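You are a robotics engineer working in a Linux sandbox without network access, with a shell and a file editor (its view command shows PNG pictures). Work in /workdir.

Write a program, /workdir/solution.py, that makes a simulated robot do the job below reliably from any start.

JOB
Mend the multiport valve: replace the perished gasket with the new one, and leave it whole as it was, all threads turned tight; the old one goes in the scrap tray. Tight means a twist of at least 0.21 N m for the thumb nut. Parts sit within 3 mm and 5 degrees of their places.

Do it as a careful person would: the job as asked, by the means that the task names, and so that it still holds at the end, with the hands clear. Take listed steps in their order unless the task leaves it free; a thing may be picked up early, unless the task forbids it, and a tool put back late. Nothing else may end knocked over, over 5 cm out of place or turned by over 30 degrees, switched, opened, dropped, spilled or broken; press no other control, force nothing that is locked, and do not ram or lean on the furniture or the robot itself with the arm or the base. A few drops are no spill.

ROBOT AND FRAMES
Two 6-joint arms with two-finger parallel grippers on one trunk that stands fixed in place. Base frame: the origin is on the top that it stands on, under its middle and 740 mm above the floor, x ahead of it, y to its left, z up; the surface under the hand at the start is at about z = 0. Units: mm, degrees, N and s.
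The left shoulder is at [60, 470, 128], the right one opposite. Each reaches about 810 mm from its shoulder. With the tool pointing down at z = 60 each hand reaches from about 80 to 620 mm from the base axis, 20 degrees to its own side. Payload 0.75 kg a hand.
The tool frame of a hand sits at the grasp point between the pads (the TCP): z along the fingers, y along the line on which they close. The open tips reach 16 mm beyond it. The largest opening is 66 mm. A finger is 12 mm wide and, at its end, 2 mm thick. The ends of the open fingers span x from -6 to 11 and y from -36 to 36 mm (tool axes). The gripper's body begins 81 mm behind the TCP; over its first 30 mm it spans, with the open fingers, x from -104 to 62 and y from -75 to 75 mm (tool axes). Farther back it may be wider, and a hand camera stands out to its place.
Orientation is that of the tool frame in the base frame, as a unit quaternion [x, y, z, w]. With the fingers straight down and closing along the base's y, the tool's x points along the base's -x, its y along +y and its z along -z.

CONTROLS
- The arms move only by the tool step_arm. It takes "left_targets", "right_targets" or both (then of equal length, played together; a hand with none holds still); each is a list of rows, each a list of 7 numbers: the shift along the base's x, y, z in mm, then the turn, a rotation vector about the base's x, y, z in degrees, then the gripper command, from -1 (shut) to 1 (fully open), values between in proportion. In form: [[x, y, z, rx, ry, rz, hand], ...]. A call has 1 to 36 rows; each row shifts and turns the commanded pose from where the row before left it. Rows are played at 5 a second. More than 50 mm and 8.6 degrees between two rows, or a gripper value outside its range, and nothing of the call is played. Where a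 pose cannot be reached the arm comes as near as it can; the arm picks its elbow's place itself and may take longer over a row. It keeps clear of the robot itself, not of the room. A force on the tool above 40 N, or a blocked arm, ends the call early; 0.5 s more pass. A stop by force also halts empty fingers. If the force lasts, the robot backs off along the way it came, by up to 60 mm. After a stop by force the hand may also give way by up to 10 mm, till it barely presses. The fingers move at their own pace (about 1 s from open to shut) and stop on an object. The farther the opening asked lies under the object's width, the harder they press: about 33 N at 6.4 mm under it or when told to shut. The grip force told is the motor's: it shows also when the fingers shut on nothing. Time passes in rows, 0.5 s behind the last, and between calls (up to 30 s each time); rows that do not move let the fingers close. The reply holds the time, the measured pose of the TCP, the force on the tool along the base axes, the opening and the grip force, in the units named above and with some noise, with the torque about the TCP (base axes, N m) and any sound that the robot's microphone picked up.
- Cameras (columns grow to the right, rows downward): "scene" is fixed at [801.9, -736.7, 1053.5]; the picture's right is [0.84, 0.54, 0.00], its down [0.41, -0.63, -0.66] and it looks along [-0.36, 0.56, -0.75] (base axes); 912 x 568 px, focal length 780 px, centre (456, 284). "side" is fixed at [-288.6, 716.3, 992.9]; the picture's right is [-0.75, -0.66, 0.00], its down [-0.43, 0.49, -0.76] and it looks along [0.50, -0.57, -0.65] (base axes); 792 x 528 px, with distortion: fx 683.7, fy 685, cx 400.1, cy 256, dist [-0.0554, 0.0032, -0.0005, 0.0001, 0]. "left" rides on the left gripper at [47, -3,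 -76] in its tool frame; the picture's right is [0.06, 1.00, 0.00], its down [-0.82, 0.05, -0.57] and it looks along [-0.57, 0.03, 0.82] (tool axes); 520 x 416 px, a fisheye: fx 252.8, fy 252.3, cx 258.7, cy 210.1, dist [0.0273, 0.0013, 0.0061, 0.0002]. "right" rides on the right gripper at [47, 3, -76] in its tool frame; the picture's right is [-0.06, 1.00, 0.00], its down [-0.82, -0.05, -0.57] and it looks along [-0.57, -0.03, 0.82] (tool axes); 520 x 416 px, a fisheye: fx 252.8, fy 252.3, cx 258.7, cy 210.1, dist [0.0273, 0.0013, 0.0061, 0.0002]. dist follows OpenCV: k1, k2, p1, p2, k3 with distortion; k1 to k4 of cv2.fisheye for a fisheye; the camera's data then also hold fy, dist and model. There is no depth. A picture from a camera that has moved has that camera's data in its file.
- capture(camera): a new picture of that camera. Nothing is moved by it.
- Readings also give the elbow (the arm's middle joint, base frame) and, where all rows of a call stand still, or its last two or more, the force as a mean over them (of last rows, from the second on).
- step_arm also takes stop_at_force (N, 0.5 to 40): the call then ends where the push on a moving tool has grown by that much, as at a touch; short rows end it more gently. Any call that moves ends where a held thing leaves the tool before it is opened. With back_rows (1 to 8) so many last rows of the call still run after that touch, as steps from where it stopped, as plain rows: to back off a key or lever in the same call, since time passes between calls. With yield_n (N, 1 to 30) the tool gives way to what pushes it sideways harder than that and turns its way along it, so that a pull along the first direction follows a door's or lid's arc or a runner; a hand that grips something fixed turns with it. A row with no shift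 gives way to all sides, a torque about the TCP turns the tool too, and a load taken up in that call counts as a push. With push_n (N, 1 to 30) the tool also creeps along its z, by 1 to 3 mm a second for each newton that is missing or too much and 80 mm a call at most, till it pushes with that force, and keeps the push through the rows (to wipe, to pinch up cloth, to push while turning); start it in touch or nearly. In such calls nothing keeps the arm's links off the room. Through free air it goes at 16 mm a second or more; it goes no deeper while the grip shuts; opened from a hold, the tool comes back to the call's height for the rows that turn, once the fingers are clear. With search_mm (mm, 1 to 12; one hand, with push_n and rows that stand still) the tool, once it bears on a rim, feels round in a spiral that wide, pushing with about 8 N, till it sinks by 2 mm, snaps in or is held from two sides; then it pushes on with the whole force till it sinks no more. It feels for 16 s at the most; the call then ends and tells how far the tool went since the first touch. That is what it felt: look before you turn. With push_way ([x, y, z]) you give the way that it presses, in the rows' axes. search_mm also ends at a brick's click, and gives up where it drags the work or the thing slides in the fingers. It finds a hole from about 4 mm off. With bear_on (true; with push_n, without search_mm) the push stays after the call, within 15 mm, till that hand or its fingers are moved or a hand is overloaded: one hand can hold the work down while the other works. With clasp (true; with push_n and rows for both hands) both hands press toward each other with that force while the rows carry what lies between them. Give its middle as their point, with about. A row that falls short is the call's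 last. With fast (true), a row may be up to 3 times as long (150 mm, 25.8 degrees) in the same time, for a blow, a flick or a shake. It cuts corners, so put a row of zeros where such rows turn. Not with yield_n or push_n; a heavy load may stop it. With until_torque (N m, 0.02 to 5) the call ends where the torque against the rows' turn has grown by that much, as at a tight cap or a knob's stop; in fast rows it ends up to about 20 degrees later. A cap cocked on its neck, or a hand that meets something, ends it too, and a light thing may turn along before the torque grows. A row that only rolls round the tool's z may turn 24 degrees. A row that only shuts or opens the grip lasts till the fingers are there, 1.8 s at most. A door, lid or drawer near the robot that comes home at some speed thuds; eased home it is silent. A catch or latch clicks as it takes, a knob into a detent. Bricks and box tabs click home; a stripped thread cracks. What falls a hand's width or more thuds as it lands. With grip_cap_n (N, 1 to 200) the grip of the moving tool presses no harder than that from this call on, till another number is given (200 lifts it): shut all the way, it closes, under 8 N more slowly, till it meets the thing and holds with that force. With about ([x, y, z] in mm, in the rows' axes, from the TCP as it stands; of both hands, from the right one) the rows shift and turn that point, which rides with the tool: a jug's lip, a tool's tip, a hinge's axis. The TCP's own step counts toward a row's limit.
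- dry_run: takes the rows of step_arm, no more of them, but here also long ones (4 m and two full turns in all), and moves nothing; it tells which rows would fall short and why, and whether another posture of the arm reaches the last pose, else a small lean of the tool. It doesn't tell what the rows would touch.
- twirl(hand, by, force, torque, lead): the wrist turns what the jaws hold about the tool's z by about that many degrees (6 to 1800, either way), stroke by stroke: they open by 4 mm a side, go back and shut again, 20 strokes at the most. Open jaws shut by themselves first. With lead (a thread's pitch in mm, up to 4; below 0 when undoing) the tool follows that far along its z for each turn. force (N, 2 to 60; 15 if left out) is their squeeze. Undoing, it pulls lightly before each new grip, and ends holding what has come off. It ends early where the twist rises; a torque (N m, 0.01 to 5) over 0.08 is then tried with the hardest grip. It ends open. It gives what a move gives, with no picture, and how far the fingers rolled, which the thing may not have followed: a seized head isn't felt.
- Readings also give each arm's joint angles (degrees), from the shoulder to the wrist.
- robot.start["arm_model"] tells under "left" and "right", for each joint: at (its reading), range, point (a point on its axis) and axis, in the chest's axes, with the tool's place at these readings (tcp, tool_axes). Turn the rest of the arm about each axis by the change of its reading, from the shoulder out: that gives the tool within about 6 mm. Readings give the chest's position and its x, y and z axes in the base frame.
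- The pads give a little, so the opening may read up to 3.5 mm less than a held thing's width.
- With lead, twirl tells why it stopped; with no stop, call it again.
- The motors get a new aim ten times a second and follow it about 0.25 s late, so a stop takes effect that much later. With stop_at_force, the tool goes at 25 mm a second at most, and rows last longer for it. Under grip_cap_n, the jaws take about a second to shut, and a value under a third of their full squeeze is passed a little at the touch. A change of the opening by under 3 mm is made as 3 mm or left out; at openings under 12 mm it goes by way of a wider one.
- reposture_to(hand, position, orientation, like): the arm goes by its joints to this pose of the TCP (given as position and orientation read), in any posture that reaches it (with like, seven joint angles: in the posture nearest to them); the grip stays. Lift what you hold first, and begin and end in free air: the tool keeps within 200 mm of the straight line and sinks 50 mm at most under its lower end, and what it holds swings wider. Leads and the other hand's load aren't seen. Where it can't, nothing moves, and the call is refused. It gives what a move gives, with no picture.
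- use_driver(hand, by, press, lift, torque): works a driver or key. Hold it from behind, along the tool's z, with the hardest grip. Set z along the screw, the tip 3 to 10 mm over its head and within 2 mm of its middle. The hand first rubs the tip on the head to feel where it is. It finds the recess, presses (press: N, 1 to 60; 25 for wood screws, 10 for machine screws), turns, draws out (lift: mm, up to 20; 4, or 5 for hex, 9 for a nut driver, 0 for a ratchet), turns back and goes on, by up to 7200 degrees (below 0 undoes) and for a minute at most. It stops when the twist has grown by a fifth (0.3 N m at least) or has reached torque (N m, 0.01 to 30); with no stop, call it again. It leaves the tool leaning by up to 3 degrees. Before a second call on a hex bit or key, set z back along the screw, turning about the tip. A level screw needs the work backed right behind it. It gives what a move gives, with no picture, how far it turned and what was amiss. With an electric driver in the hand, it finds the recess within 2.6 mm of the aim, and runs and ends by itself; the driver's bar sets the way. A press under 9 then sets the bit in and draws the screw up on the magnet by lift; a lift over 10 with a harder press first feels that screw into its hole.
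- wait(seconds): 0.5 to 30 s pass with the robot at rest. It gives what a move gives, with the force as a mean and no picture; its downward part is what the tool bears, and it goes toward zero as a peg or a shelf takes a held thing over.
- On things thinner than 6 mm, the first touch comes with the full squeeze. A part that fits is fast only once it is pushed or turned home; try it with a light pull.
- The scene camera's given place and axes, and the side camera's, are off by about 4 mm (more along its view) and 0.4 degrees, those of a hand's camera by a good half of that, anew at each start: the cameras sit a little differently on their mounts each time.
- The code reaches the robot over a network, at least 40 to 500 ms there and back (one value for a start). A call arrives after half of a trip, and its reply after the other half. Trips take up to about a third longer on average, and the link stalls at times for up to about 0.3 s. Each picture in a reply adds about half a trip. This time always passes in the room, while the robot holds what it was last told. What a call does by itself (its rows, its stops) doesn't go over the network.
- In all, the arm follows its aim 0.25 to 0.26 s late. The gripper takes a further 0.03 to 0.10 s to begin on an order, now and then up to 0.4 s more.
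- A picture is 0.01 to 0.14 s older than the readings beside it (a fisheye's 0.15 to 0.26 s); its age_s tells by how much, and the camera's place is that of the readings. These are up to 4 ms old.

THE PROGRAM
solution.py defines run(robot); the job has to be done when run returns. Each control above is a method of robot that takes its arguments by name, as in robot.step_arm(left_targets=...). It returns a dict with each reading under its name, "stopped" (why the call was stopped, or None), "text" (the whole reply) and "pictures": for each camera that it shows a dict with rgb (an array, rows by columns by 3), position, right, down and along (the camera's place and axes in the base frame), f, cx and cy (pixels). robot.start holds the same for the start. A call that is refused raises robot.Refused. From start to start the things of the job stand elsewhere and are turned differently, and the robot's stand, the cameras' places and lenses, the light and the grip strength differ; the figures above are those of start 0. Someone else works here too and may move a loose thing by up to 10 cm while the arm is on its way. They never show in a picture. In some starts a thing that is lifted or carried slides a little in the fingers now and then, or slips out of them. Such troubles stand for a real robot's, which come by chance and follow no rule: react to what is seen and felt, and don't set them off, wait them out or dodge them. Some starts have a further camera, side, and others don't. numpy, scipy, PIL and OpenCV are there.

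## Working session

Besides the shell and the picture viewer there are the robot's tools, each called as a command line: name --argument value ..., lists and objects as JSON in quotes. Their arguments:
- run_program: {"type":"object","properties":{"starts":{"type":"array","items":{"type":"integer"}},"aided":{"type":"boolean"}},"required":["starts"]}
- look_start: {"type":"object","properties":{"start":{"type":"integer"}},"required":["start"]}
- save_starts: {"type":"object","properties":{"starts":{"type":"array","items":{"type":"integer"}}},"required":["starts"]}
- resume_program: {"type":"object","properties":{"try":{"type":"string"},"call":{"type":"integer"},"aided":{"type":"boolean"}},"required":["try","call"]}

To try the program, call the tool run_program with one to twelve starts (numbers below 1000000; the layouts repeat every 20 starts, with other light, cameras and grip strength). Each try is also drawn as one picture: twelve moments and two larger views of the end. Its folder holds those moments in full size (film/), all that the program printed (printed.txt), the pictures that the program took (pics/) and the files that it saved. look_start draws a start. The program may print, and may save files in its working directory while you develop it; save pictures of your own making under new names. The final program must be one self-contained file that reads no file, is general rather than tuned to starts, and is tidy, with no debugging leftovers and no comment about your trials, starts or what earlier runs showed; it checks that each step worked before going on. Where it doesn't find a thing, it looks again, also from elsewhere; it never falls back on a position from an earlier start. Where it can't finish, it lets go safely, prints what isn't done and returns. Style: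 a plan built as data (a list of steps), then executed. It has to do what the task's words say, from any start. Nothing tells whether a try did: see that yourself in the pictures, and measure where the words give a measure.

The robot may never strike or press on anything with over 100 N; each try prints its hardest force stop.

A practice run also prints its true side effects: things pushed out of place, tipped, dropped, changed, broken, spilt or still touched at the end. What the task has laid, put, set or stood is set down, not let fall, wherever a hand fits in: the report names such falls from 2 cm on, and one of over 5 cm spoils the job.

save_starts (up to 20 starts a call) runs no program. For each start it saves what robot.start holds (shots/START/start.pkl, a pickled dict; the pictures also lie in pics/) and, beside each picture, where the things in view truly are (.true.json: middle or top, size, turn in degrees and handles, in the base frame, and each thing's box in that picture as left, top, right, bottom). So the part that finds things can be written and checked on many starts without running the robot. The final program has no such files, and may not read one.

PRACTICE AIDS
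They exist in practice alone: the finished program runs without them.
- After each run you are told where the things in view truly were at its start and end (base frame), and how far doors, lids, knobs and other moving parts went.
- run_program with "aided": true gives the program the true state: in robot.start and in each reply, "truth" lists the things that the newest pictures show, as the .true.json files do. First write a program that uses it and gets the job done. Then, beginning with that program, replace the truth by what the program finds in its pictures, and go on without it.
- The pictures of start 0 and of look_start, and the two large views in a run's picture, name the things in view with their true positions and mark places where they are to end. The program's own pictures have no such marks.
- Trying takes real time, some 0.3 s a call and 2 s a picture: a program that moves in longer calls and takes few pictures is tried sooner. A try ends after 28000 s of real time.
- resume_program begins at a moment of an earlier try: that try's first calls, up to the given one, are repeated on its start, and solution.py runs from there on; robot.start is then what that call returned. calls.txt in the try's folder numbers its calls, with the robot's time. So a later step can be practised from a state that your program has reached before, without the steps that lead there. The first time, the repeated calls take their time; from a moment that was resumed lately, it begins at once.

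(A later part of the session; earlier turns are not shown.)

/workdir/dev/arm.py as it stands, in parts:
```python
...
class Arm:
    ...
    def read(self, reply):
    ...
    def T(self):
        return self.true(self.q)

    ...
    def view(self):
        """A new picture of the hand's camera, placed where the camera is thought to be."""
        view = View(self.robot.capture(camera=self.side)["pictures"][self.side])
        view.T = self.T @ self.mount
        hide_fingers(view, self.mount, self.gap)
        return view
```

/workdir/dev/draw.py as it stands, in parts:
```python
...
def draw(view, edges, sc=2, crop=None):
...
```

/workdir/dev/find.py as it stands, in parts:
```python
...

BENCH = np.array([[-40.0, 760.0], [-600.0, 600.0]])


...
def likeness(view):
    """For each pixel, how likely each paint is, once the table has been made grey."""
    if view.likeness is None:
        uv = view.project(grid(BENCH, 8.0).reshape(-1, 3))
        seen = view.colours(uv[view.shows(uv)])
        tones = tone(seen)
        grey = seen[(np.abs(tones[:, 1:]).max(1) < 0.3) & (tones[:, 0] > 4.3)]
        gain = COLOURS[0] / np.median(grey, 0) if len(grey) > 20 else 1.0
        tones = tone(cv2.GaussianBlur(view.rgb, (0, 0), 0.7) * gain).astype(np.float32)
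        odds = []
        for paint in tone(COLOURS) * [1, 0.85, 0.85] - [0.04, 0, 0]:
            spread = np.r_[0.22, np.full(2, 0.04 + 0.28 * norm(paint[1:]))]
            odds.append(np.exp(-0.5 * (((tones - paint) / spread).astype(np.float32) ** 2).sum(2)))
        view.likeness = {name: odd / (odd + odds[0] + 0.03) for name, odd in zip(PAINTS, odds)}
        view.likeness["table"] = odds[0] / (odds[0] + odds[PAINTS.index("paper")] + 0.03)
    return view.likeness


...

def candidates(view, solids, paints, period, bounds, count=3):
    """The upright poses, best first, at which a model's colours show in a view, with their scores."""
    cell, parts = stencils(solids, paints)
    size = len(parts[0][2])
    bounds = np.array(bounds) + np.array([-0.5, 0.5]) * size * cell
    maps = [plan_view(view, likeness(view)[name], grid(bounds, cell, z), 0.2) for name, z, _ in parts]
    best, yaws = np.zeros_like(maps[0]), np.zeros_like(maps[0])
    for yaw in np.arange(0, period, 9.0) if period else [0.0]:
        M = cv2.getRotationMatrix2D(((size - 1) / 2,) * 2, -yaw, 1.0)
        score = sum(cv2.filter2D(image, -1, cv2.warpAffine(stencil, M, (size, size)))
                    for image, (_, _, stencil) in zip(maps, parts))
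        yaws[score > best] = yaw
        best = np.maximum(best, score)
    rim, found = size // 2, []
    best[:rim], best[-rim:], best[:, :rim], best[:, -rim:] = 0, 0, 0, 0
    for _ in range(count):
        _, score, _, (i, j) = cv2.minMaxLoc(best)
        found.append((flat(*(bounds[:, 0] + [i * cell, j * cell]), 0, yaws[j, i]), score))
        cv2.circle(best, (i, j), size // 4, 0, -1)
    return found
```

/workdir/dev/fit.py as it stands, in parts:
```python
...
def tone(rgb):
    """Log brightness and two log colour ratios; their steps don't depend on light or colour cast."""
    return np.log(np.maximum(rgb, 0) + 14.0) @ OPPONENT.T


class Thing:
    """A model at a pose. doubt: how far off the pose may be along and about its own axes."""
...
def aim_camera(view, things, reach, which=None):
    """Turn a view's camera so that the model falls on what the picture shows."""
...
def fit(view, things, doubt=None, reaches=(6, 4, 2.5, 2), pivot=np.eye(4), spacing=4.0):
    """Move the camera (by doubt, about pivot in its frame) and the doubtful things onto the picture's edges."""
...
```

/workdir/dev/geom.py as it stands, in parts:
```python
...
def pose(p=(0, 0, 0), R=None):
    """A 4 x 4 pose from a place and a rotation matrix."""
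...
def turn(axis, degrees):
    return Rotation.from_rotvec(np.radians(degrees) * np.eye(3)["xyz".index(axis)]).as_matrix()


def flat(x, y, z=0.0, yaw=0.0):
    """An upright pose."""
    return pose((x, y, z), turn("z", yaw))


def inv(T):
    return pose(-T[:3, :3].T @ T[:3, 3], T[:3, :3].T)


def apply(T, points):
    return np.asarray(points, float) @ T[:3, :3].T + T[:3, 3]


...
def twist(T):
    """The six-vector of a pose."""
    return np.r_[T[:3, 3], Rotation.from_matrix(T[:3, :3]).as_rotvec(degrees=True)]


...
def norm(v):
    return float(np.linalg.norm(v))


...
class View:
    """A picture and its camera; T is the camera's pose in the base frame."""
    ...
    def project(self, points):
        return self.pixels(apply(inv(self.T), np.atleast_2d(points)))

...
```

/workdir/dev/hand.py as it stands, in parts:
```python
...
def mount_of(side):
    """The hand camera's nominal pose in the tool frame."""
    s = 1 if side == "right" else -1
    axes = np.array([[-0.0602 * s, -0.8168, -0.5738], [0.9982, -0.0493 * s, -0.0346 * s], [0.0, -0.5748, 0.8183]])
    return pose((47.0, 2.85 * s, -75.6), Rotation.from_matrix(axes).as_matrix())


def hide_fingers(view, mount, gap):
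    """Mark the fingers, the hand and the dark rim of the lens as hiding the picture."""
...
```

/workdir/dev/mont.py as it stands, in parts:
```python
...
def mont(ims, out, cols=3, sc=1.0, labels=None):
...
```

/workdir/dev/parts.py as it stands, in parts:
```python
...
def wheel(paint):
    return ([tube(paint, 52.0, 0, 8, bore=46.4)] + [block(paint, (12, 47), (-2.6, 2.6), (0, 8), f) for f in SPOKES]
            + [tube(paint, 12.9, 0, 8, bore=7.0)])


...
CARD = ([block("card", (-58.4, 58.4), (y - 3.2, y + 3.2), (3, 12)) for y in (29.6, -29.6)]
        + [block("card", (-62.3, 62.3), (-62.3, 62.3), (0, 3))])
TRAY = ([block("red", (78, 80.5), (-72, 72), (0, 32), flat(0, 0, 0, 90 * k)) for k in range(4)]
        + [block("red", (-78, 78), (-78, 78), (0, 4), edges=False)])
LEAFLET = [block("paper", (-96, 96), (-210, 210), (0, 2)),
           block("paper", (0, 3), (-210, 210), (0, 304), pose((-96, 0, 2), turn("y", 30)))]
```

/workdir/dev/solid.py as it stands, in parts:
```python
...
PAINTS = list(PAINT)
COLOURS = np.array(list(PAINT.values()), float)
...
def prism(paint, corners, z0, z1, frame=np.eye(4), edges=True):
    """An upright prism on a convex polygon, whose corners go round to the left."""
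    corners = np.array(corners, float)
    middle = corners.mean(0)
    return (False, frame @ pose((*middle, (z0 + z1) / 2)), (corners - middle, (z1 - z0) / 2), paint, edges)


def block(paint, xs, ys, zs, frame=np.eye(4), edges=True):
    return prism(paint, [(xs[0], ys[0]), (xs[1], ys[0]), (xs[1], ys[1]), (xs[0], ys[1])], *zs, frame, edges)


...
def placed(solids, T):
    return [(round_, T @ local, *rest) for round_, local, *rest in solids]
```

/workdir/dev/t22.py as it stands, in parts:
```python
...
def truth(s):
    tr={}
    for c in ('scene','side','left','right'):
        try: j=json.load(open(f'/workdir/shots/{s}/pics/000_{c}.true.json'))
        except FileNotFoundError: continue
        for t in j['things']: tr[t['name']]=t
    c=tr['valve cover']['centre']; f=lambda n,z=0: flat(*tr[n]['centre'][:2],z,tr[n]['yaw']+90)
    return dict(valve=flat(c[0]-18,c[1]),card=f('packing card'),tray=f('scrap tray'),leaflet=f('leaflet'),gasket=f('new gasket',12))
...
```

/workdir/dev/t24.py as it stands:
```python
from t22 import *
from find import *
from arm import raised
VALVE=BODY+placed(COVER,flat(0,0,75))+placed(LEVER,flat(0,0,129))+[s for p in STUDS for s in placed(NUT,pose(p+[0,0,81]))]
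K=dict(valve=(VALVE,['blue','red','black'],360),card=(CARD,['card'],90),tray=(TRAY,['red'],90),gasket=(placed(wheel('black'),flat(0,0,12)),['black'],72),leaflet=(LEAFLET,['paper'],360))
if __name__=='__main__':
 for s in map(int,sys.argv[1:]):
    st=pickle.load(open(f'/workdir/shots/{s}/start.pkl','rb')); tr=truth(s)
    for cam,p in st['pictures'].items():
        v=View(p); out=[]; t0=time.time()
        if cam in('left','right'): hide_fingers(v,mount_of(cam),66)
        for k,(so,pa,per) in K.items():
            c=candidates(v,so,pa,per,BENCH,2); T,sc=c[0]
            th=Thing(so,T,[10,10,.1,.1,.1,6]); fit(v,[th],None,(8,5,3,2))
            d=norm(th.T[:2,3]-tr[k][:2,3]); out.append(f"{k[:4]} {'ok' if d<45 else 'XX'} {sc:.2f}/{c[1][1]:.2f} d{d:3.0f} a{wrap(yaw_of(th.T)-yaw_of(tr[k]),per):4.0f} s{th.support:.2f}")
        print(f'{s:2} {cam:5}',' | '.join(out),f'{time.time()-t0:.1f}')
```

View /workdir/pics/v.png

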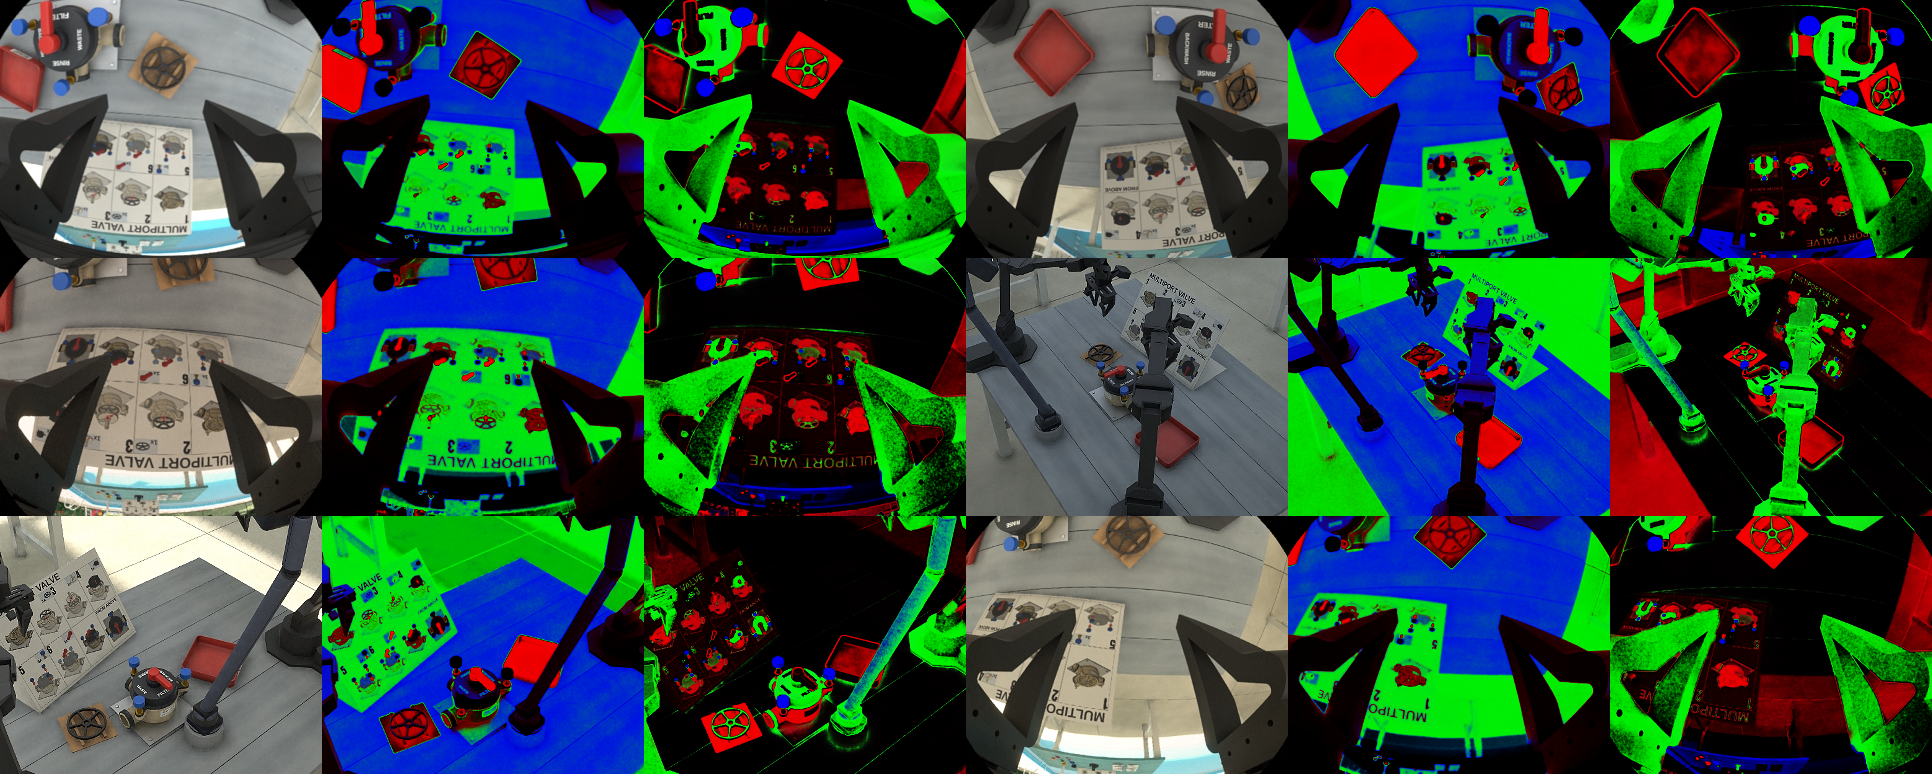

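```bash
cd /workdir/dev; python3 - <<'EOF'
s=open('find.py').read()
a=s.index("        odds = []\n"); b=s.index("    return view.likeness")
s=s[:a]+'''        odds = {}
        for name, paint in zip(PAINTS, tone(COLOURS) * [1, 0.85, 0.85] - [0.04, 0, 0]):
            spread = np.r_[0.22, np.full(2, 0.04 + 0.28 * norm(paint[1:]))]
            odds[name] = np.exp(-0.5 * (((tones - paint) / spread).astype(np.float32) ** 2).sum(2))
        rivals = sum(odds[name] for name in RIVALS) + 0.01
        view.likeness = {name: odd / (rivals + odd * (name not in RIVALS)) for name, odd in odds.items()}
'''+s[b:]
s=s.replace("BENCH = np.array([[-40.0, 760.0], [-600.0, 600.0]])\n","BENCH = np.array([[-40.0, 720.0], [-600.0, 600.0]])\nRIVALS = (\"table\", \"black\", \"blue\", \"red\", \"card\")\n")
s=s.replace("def candidates(view, solids, paints, period, bounds, count=3):","def candidates(view, solids, paints, turns, bounds, count=3):").replace("for yaw in np.arange(0, period, 9.0) if period else [0.0]:","for yaw in turns:")
open('find.py','w').write(s)
s=open('t24.py').read()
a=s.index("K=dict"); b=s.index("if __name__")
s=s[:a]+'''PACK=CARD+placed(wheel('black'),flat(0,0,12))
FOOT=[block("paper", (0, 3), (-210, 210), (0, 58), pose((-96, 0, 2), turn("y", 30))),block("paper", (-96, 96), (-210, 210), (0, 2))]
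FOOT=[block("paper",(-90,-55),(-210,210),(0,12)),block("paper",(-55,96),(-210,210),(0,100))]
R=lambda p:np.arange(0,p,9.)
K=dict(valve=(VALVE,VALVE,['blue','red','black'],R(360),360),card=(CARD,[block('card',(-62,62),(-62,62),(0,4))],['card'],R(90),90),tray=(TRAY,[block('red',(-84,84),(-84,84),(0,18))],['red'],R(90),90),gasket=(placed(wheel('black'),flat(0,0,12)),)*2+(['black'],R(72),72),leaflet=(LEAFLET,FOOT,['paper'],np.arange(-40,41,4.),360))
'''+s[b:]
s=s.replace("for k,(so,pa,per) in K.items():","for k,(so,sk,pa,turns,per) in K.items():").replace("candidates(v,so,pa,per,BENCH,2)","candidates(v,sk,pa,turns,BENCH,2)")
open('t24.py','w').write(s)
EOF
python3 t24.py 0 1 2 3 4 5 6 7 8 9 | cut -d'|' -f2-
```

```text
 card ok 0.37/0.34 d  5 a   1 s0.42 | tray ok 0.73/0.32 d  1 a   0 s0.39 | gask ok 0.44/0.19 d  5 a   0 s0.63 | leaf XX 0.40/0.30 d 48 a   1 s0.43 2.6
 card ok 0.37/0.20 d 17 a   1 s0.42 | tray ok 0.58/0.35 d 12 a   2 s0.42 | gask ok 0.40/0.19 d 20 a   2 s0.64 | leaf XX 0.17/0.16 d174 a  35 s0.00 2.1
 card ok 0.57/0.25 d 24 a  -3 s0.50 | tray XX 0.71/0.28 d 51 a  -3 s0.40 | gask ok 0.26/0.17 d 27 a  -3 s0.22 | leaf XX 0.25/0.22 d 98 a  -1 s0.00 2.1
 card XX 0.44/0.24 d187 a  45 s0.13 | tray ok 0.71/0.29 d 15 a  -1 s0.36 | gask XX 0.17/0.16 d223 a -17 s0.16 | leaf XX 0.31/0.26 d715 a -37 s0.42 2.3
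 card XX 0.43/0.26 d287 a  21 s0.14 | tray ok 0.52/0.28 d 12 a  -8 s0.18 | gask ok 0.25/0.19 d 10 a   1 s0.54 | leaf XX 0.32/0.31 d720 a -16 s0.56 2.4
 card XX 0.23/0.17 d874 a  -6 s0.00 | tray ok 0.32/0.27 d 44 a  -2 s0.72 | gask XX 0.12/0.10 d324 a   0 s0.12 | leaf XX 0.31/0.19 d542 a  -2 s0.00 2.1
 card XX 0.51/0.47 d501 a  39 s0.10 | tray XX 0.09/0.08 d838 a  38 s0.00 | gask ok 0.24/0.15 d  9 a   7 s0.20 | leaf XX 0.20/0.18 d327 a -10 s0.00 1.9
 card ok 0.39/0.38 d  3 a  -0 s0.53 | tray ok 0.70/0.32 d  4 a   1 s0.29 | gask ok 0.36/0.17 d  3 a   0 s0.61 | leaf ok 0.41/0.37 d 30 a  -6 s0.18 2.1
 card XX 0.38/0.37 d215 a  16 s0.10 | tray ok 0.54/0.29 d 15 a -13 s0.10 | gask ok 0.66/0.17 d  8 a  -0 s0.65 | leaf XX 0.35/0.33 d 65 a   1 s0.00 2.9
 card XX 0.42/0.41 d679 a  29 s0.03 | tray ok 0.40/0.20 d 33 a  26 s0.06 | gask ok 0.23/0.13 d  7 a  -1 s0.60 | leaf XX 0.26/0.25 d189 a   1 s0.00 2.0
 card XX 0.44/0.30 d594 a  31 s0.11 | tray ok 0.16/0.13 d 21 a   4 s0.43 | gask XX 0.15/0.11 d286 a -35 s0.17 | leaf XX 0.22/0.18 d354 a  -7 s0.00 2.0
 card XX 0.42/0.33 d236 a  21 s0.20 | tray ok 0.48/0.36 d  3 a   0 s0.44 | gask ok 0.22/0.18 d  6 a  -1 s0.68 | leaf XX 0.40/0.34 d 51 a   2 s0.23 2.0
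 card ok 0.44/0.30 d  4 a   0 s0.52 | tray ok 0.67/0.44 d 10 a   1 s0.40 | gask ok 0.60/0.17 d  4 a   0 s0.69 | leaf XX 0.34/0.27 d588 a  32 s0.13 2.4
 card ok 0.27/0.18 d 15 a -13 s0.25 | tray ok 0.84/0.29 d 19 a   0 s0.39 | gask ok 0.33/0.20 d 34 a   0 s0.45 | leaf XX 0.22/0.18 d573 a  17 s0.12 2.0
 card ok 0.53/0.24 d  9 a  -3 s0.74 | tray ok 0.44/0.21 d 15 a  42 s0.11 | gask ok 0.28/0.18 d 11 a  -3 s0.36 | leaf ok 0.21/0.21 d 27 a   1 s0.00 1.9
 card ok 0.43/0.33 d  1 a   0 s0.73 | tray ok 0.70/0.31 d  5 a   0 s0.35 | gask ok 0.46/0.20 d  1 a   0 s0.70 | leaf ok 0.30/0.28 d  3 a   0 s0.68 2.1
 card ok 0.42/0.30 d  3 a  -0 s0.57 | tray ok 0.70/0.28 d  4 a  -0 s0.30 | gask ok 0.56/0.17 d  3 a  -0 s0.56 | leaf ok 0.38/0.30 d 42 a   4 s0.36 2.1
 card XX 0.34/0.31 d531 a   3 s0.09 | tray ok 0.55/0.26 d 12 a   4 s0.67 | gask XX 0.17/0.16 d262 a -33 s0.11 | leaf XX 0.25/0.22 d352 a -22 s0.00 1.9
 card XX 0.40/0.31 d586 a  18 s0.14 | tray ok 0.32/0.27 d 39 a  -8 s0.21 | gask ok 0.25/0.15 d  8 a   4 s0.32 | leaf XX 0.27/0.22 d112 a   2 s0.00 1.9
 card ok 0.38/0.34 d 21 a -17 s0.11 | tray ok 0.70/0.33 d  4 a   0 s0.42 | gask ok 0.21/0.20 d  4 a  -0 s0.38 | leaf XX 0.31/0.30 d868 a  53 s0.04 2.1
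 card ok 0.51/0.33 d  7 a   0 s0.48 | tray ok 0.72/0.31 d 15 a   0 s0.34 | gask ok 0.45/0.18 d  9 a   0 s0.39 | leaf XX 0.33/0.28 d813 a   3 s0.27 2.1
 card XX 0.15/0.15 d1011 a -14 s0.00 | tray ok 0.52/0.32 d 21 a  -1 s0.35 | gask XX 0.13/0.12 d458 a  22 s0.15 | leaf XX 0.19/0.17 d506 a   2 s0.00 1.8
 card XX 0.16/0.16 d513 a -23 s0.00 | tray XX 0.08/0.08 d798 a   2 s0.00 | gask XX 0.12/0.10 d408 a  31 s0.16 | leaf XX 0.25/0.20 d 76 a   3 s0.04 1.9
 card ok 0.46/0.31 d 12 a   0 s0.73 | tray ok 0.76/0.30 d 15 a  -1 s0.47 | gask XX 0.17/0.17 d343 a -23 s0.22 | leaf XX 0.35/0.28 d804 a  39 s0.16 1.9
 card ok 0.44/0.31 d 13 a  -0 s0.75 | tray ok 0.58/0.31 d 11 a   0 s0.31 | gask ok 0.50/0.19 d 13 a   0 s0.70 | leaf ok 0.27/0.25 d 29 a   4 s0.56 2.1
 card XX 0.09/0.09 d644 a  11 s0.00 | tray ok 0.51/0.23 d 18 a   0 s0.57 | gask XX 0.06/0.05 d290 a -17 s0.06 | leaf XX 0.20/0.13 d679 a  42 s0.04 1.8
 card ok 0.56/0.28 d 15 a  -1 s0.95 | tray XX 0.08/0.08 d798 a  33 s0.00 | gask ok 0.34/0.17 d 15 a  -1 s0.24 | leaf XX 0.23/0.18 d636 a   1 s0.16 1.8
 card ok 0.42/0.38 d  3 a   0 s0.65 | tray ok 0.21/0.16 d 19 a  15 s0.11 | gask XX 0.18/0.16 d270 a  20 s0.26 | leaf XX 0.31/0.21 d 82 a  -6 s0.25 2.4
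 card ok 0.32/0.31 d 10 a   0 s0.47 | tray ok 0.50/0.30 d 14 a  -0 s0.36 | gask ok 0.38/0.19 d 11 a   3 s0.32 | leaf XX 0.41/0.22 d536 a -52 s0.16 2.3
 card ok 0.30/0.22 d 31 a   2 s0.43 | tray ok 0.82/0.29 d 20 a  -2 s0.39 | gask ok 0.34/0.17 d 34 a  -1 s0.50 | leaf XX 0.21/0.20 d738 a  32 s0.12 2.3
 card ok 0.56/0.24 d 19 a   3 s0.60 | tray XX 0.47/0.22 d 47 a -20 s0.11 | gask ok 0.34/0.16 d 22 a  -0 s0.23 | leaf ok 0.28/0.22 d 24 a   5 s0.00 2.4
 card ok 0.39/0.33 d  5 a   0 s0.73 | tray ok 0.77/0.36 d  2 a  -0 s0.40 | gask ok 0.48/0.19 d  5 a   0 s0.68 | leaf ok 0.43/0.29 d 33 a  -1 s0.57 2.0
 card XX 0.43/0.28 d229 a -36 s0.14 | tray ok 0.53/0.34 d 19 a  -0 s0.21 | gask ok 0.28/0.20 d 13 a   1 s0.46 | leaf XX 0.43/0.41 d 73 a  -3 s0.31 2.2
 card XX 0.29/0.25 d427 a  -7 s0.00 | tray ok 0.72/0.30 d  6 a   2 s0.52 | gask ok 0.36/0.18 d 13 a   1 s0.59 | leaf XX 0.33/0.24 d357 a -29 s0.00 2.2
 card XX 0.46/0.38 d397 a  -5 s0.05 | tray ok 0.14/0.12 d  3 a  -2 s0.14 | gask ok 0.18/0.16 d 25 a   1 s0.34 | leaf XX 0.25/0.24 d161 a -17 s0.00 2.7
 card XX 0.46/0.30 d191 a   4 s0.19 | tray ok 0.63/0.30 d 12 a  -1 s0.53 | gask ok 0.22/0.19 d  9 a  -0 s0.56 | leaf XX 0.25/0.21 d164 a  31 s0.00 2.7
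 card ok 0.44/0.34 d 15 a  -0 s0.44 | tray ok 0.55/0.27 d  7 a -28 s0.07 | gask ok 0.49/0.19 d 17 a  -0 s0.58 | leaf XX 0.42/0.32 d872 a  10 s0.32 2.0
 card XX 0.18/0.12 d718 a -32 s0.00 | tray ok 0.45/0.27 d 15 a   3 s0.55 | gask XX 0.13/0.12 d325 a   4 s0.10 | leaf XX 0.20/0.16 d572 a  -7 s0.00 1.8
 card XX 0.40/0.33 d407 a  38 s0.13 | tray XX 0.08/0.08 d811 a -28 s0.00 | gask ok 0.30/0.11 d  8 a  -0 s0.26 | leaf XX 0.22/0.20 d499 a -11 s0.00 1.8
 card XX 0.33/0.29 d504 a  42 s0.14 | tray XX 0.19/0.14 d404 a -41 s0.13 | gask ok 0.31/0.19 d  4 a   0 s0.43 | leaf ok 0.29/0.23 d 32 a   3 s0.17 2.0
```

```bash
cd /workdir/dev; cat > t26.py <<'EOF'
from t24 import *
ims=[]
for s,cam in ((3,'right'),(7,'right'),(8,'right'),(0,'scene'),(4,'scene'),(3,'scene')):
    st=pickle.load(open(f'/workdir/shots/{s}/start.pkl','rb')); v=View(st['pictures'][cam]); tr=truth(s)
    if cam in('left','right'): hide_fingers(v,mount_of(cam),66)
    th=[Thing(VALVE,tr['valve']),Thing(CARD,tr['card']),Thing(wheel('black'),tr['gasket'])]
    aim_camera(v,th,30 if cam in('left','right') else 10); fit(v,th,[8,8,8,2,2,2],(8,5,3,2))
    t=Thing(TRAY,tr['tray'],[5,5,.1,.1,.1,3]); e=fit(v,[t],None,(8,5,3,2),spacing=3); c=v.project(tr['tray'][:3,3])[0]
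    print(twist(inv(tr['tray'])@t.T).round(1),t.support)
    ims.append(draw(v,e,4,(max(0,c[0]-80),max(0,c[1]-80),max(0,c[0]-80)+160,max(0,c[1]-80)+160)))
mont(ims,'/workdir/pics/v.png',3,1)
EOF
python3 t26.py
```

```text
[ 2.3 -0.1 -0.   0.   0.   0.6] 0.37244897959183676
[-2.9  1.7 -0.  -0.  -0.  -0.2] 0.4375
[-3.   1.3 -0.   0.  -0.   0.4] 0.40268456375838924
[ 1.4 -3.4 -0.  -0.  -0.   0.3] 0.3141592920353982
[-2.2  0.9 -0.   0.  -0.  -0.8] 0.3384615384615385
[-0.5  2.  -0.   0.   0.   0. ] 0.47465437788018433
```

View /workdir/pics/v.png

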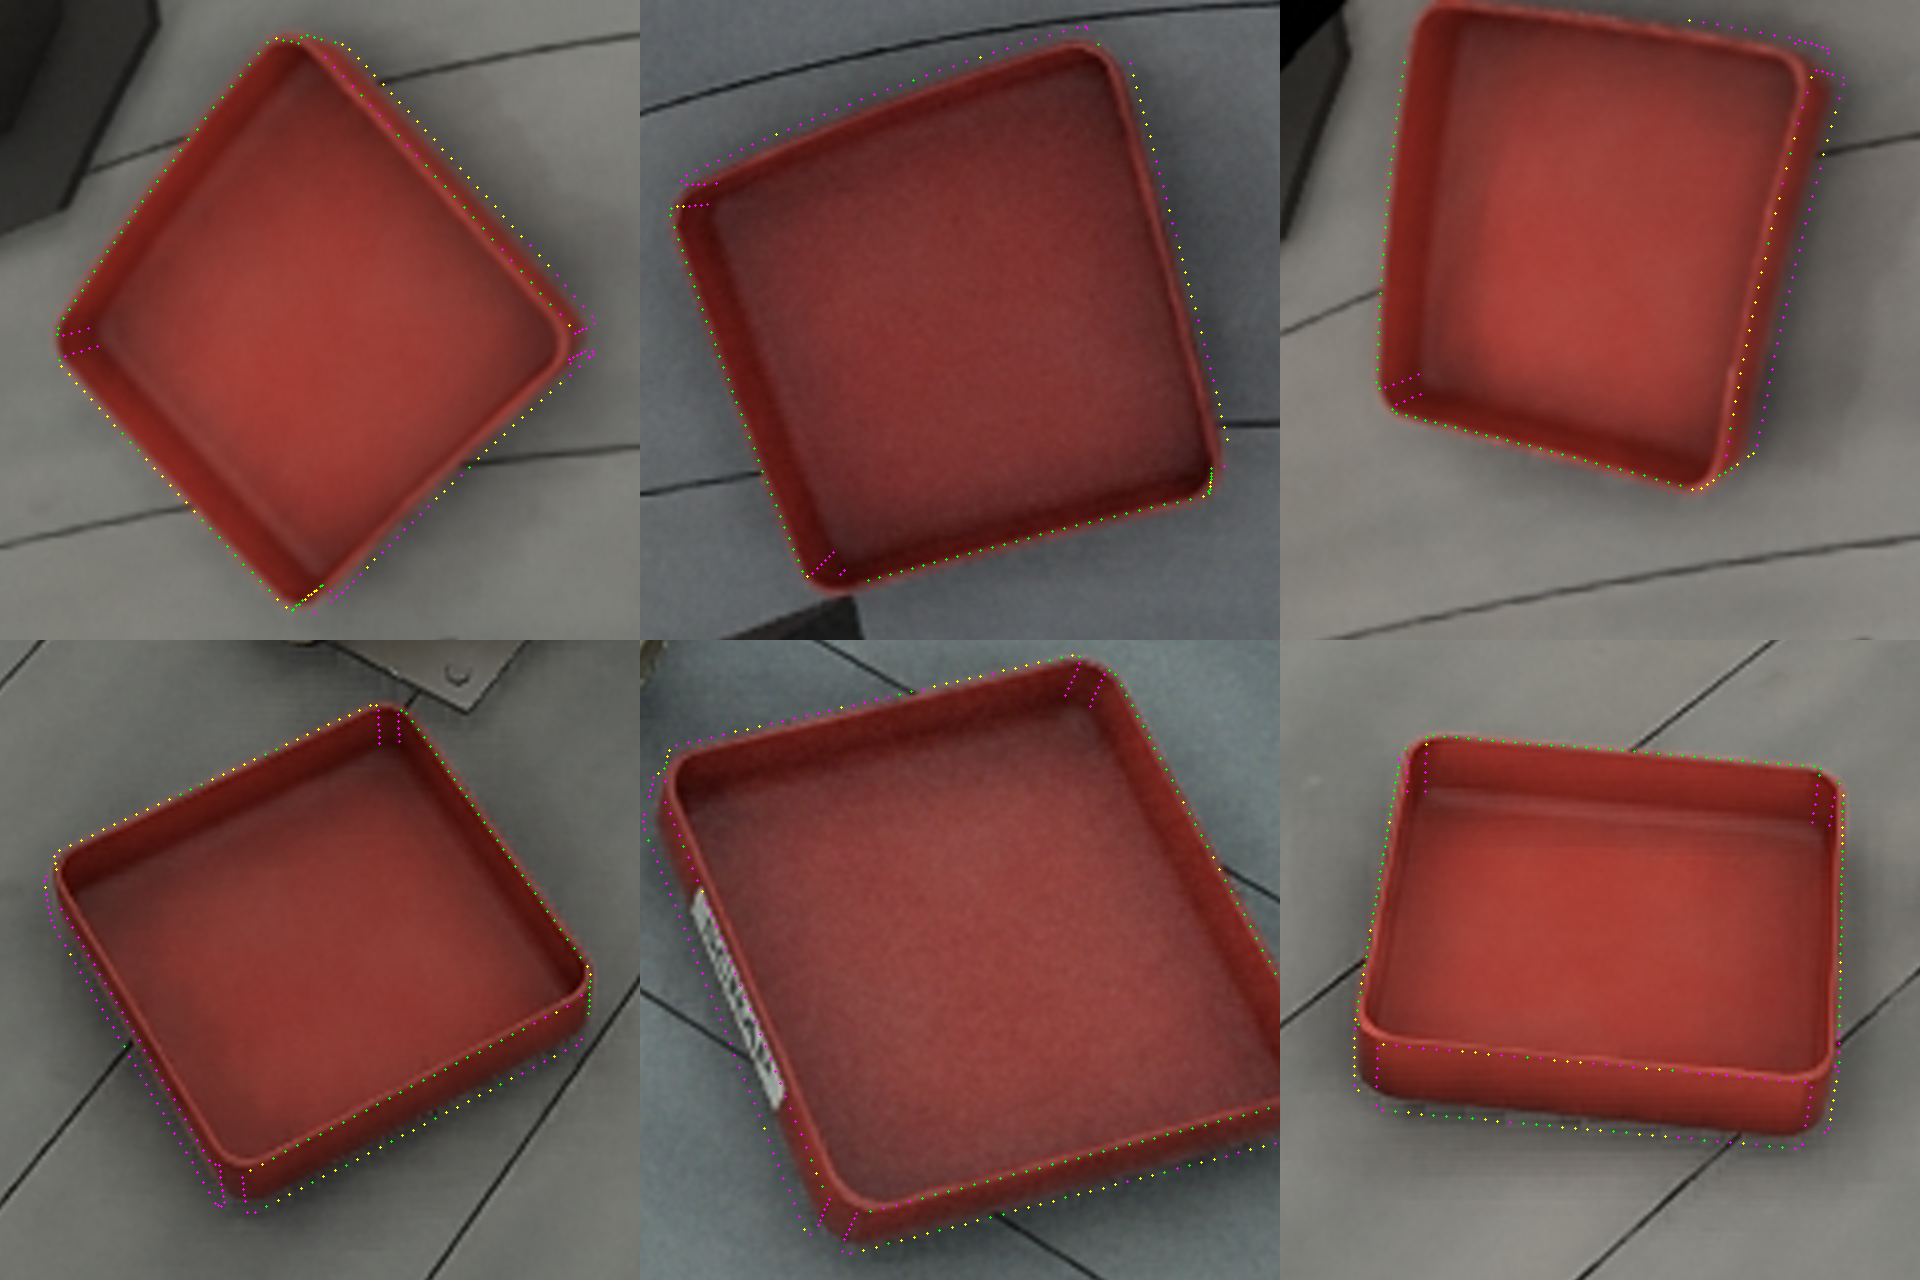

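```bash
cd /workdir/dev; cat > t27.py <<'EOF'
from t24 import *
vs=[]
for s,cam in ((3,'right'),(7,'right'),(8,'right'),(0,'scene'),(4,'scene'),(3,'scene'),(10,'scene'),(6,'side')):
    st=pickle.load(open(f'/workdir/shots/{s}/start.pkl','rb')); v=View(st['pictures'][cam]); tr=truth(s)
    if cam in('left','right'): hide_fingers(v,mount_of(cam),66)
    th=[Thing(VALVE,tr['valve']),Thing(CARD,tr['card']),Thing(wheel('black'),tr['gasket'])]
    aim_camera(v,th,30 if cam in('left','right') else 10); fit(v,th,[8,8,8,2,2,2],(8,5,3,2)); vs.append((v,tr))
def tray(h,z0,c):
    return [block("red", (h-2.5, h), (-h+c, h-c), (z0, 32), flat(0, 0, 0, 90 * k)) for k in range(4)]+[block("red", (-h+2.5, h-2.5), (-h+2.5, h-2.5), (0, 4), edges=False)]
def tray2(h,z0,c):
    P=[apply(flat(0,0,0,90*k),[p])[0,:2] for k in range(4) for p in ((h,-h+c,0),(h,h-c,0))]
    return [prism('red',P,z0,32)]
for f in (tray2,):
 for h in (77.5,78.2,79,79.6):
  for z0 in (3,6,9):
   for c in (7,):
    r=[]
    for v,tr in vs:
        t=Thing(f(h,z0,c),tr['tray'],[5,5,.1,.1,.1,3]); e=fit(v,[t],None,(5,3,2),spacing=3); r.append((t.support,norm(t.T[:2,3]-tr['tray'][:2,3])))
    print(h,z0,c,np.mean(r,0).round(2),np.min(r,0)[0].round(2))
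EOF
python3 t27.py
```

```text
77.5 3 7 [0.62 1.07] 0.37
77.5 6 7 [0.57 2.11] 0.34
77.5 9 7 [0.57 2.79] 0.3
78.2 3 7 [0.7  1.08] 0.37
78.2 6 7 [0.68 1.74] 0.34
78.2 9 7 [0.67 2.3 ] 0.3
79 3 7 [0.69 1.53] 0.34
79 6 7 [0.74 1.95] 0.35
79 9 7 [0.72 2.48] 0.36
79.6 3 7 [0.58 1.67] 0.34
79.6 6 7 [0.65 2.07] 0.33
79.6 9 7 [0.65 2.68] 0.34
```

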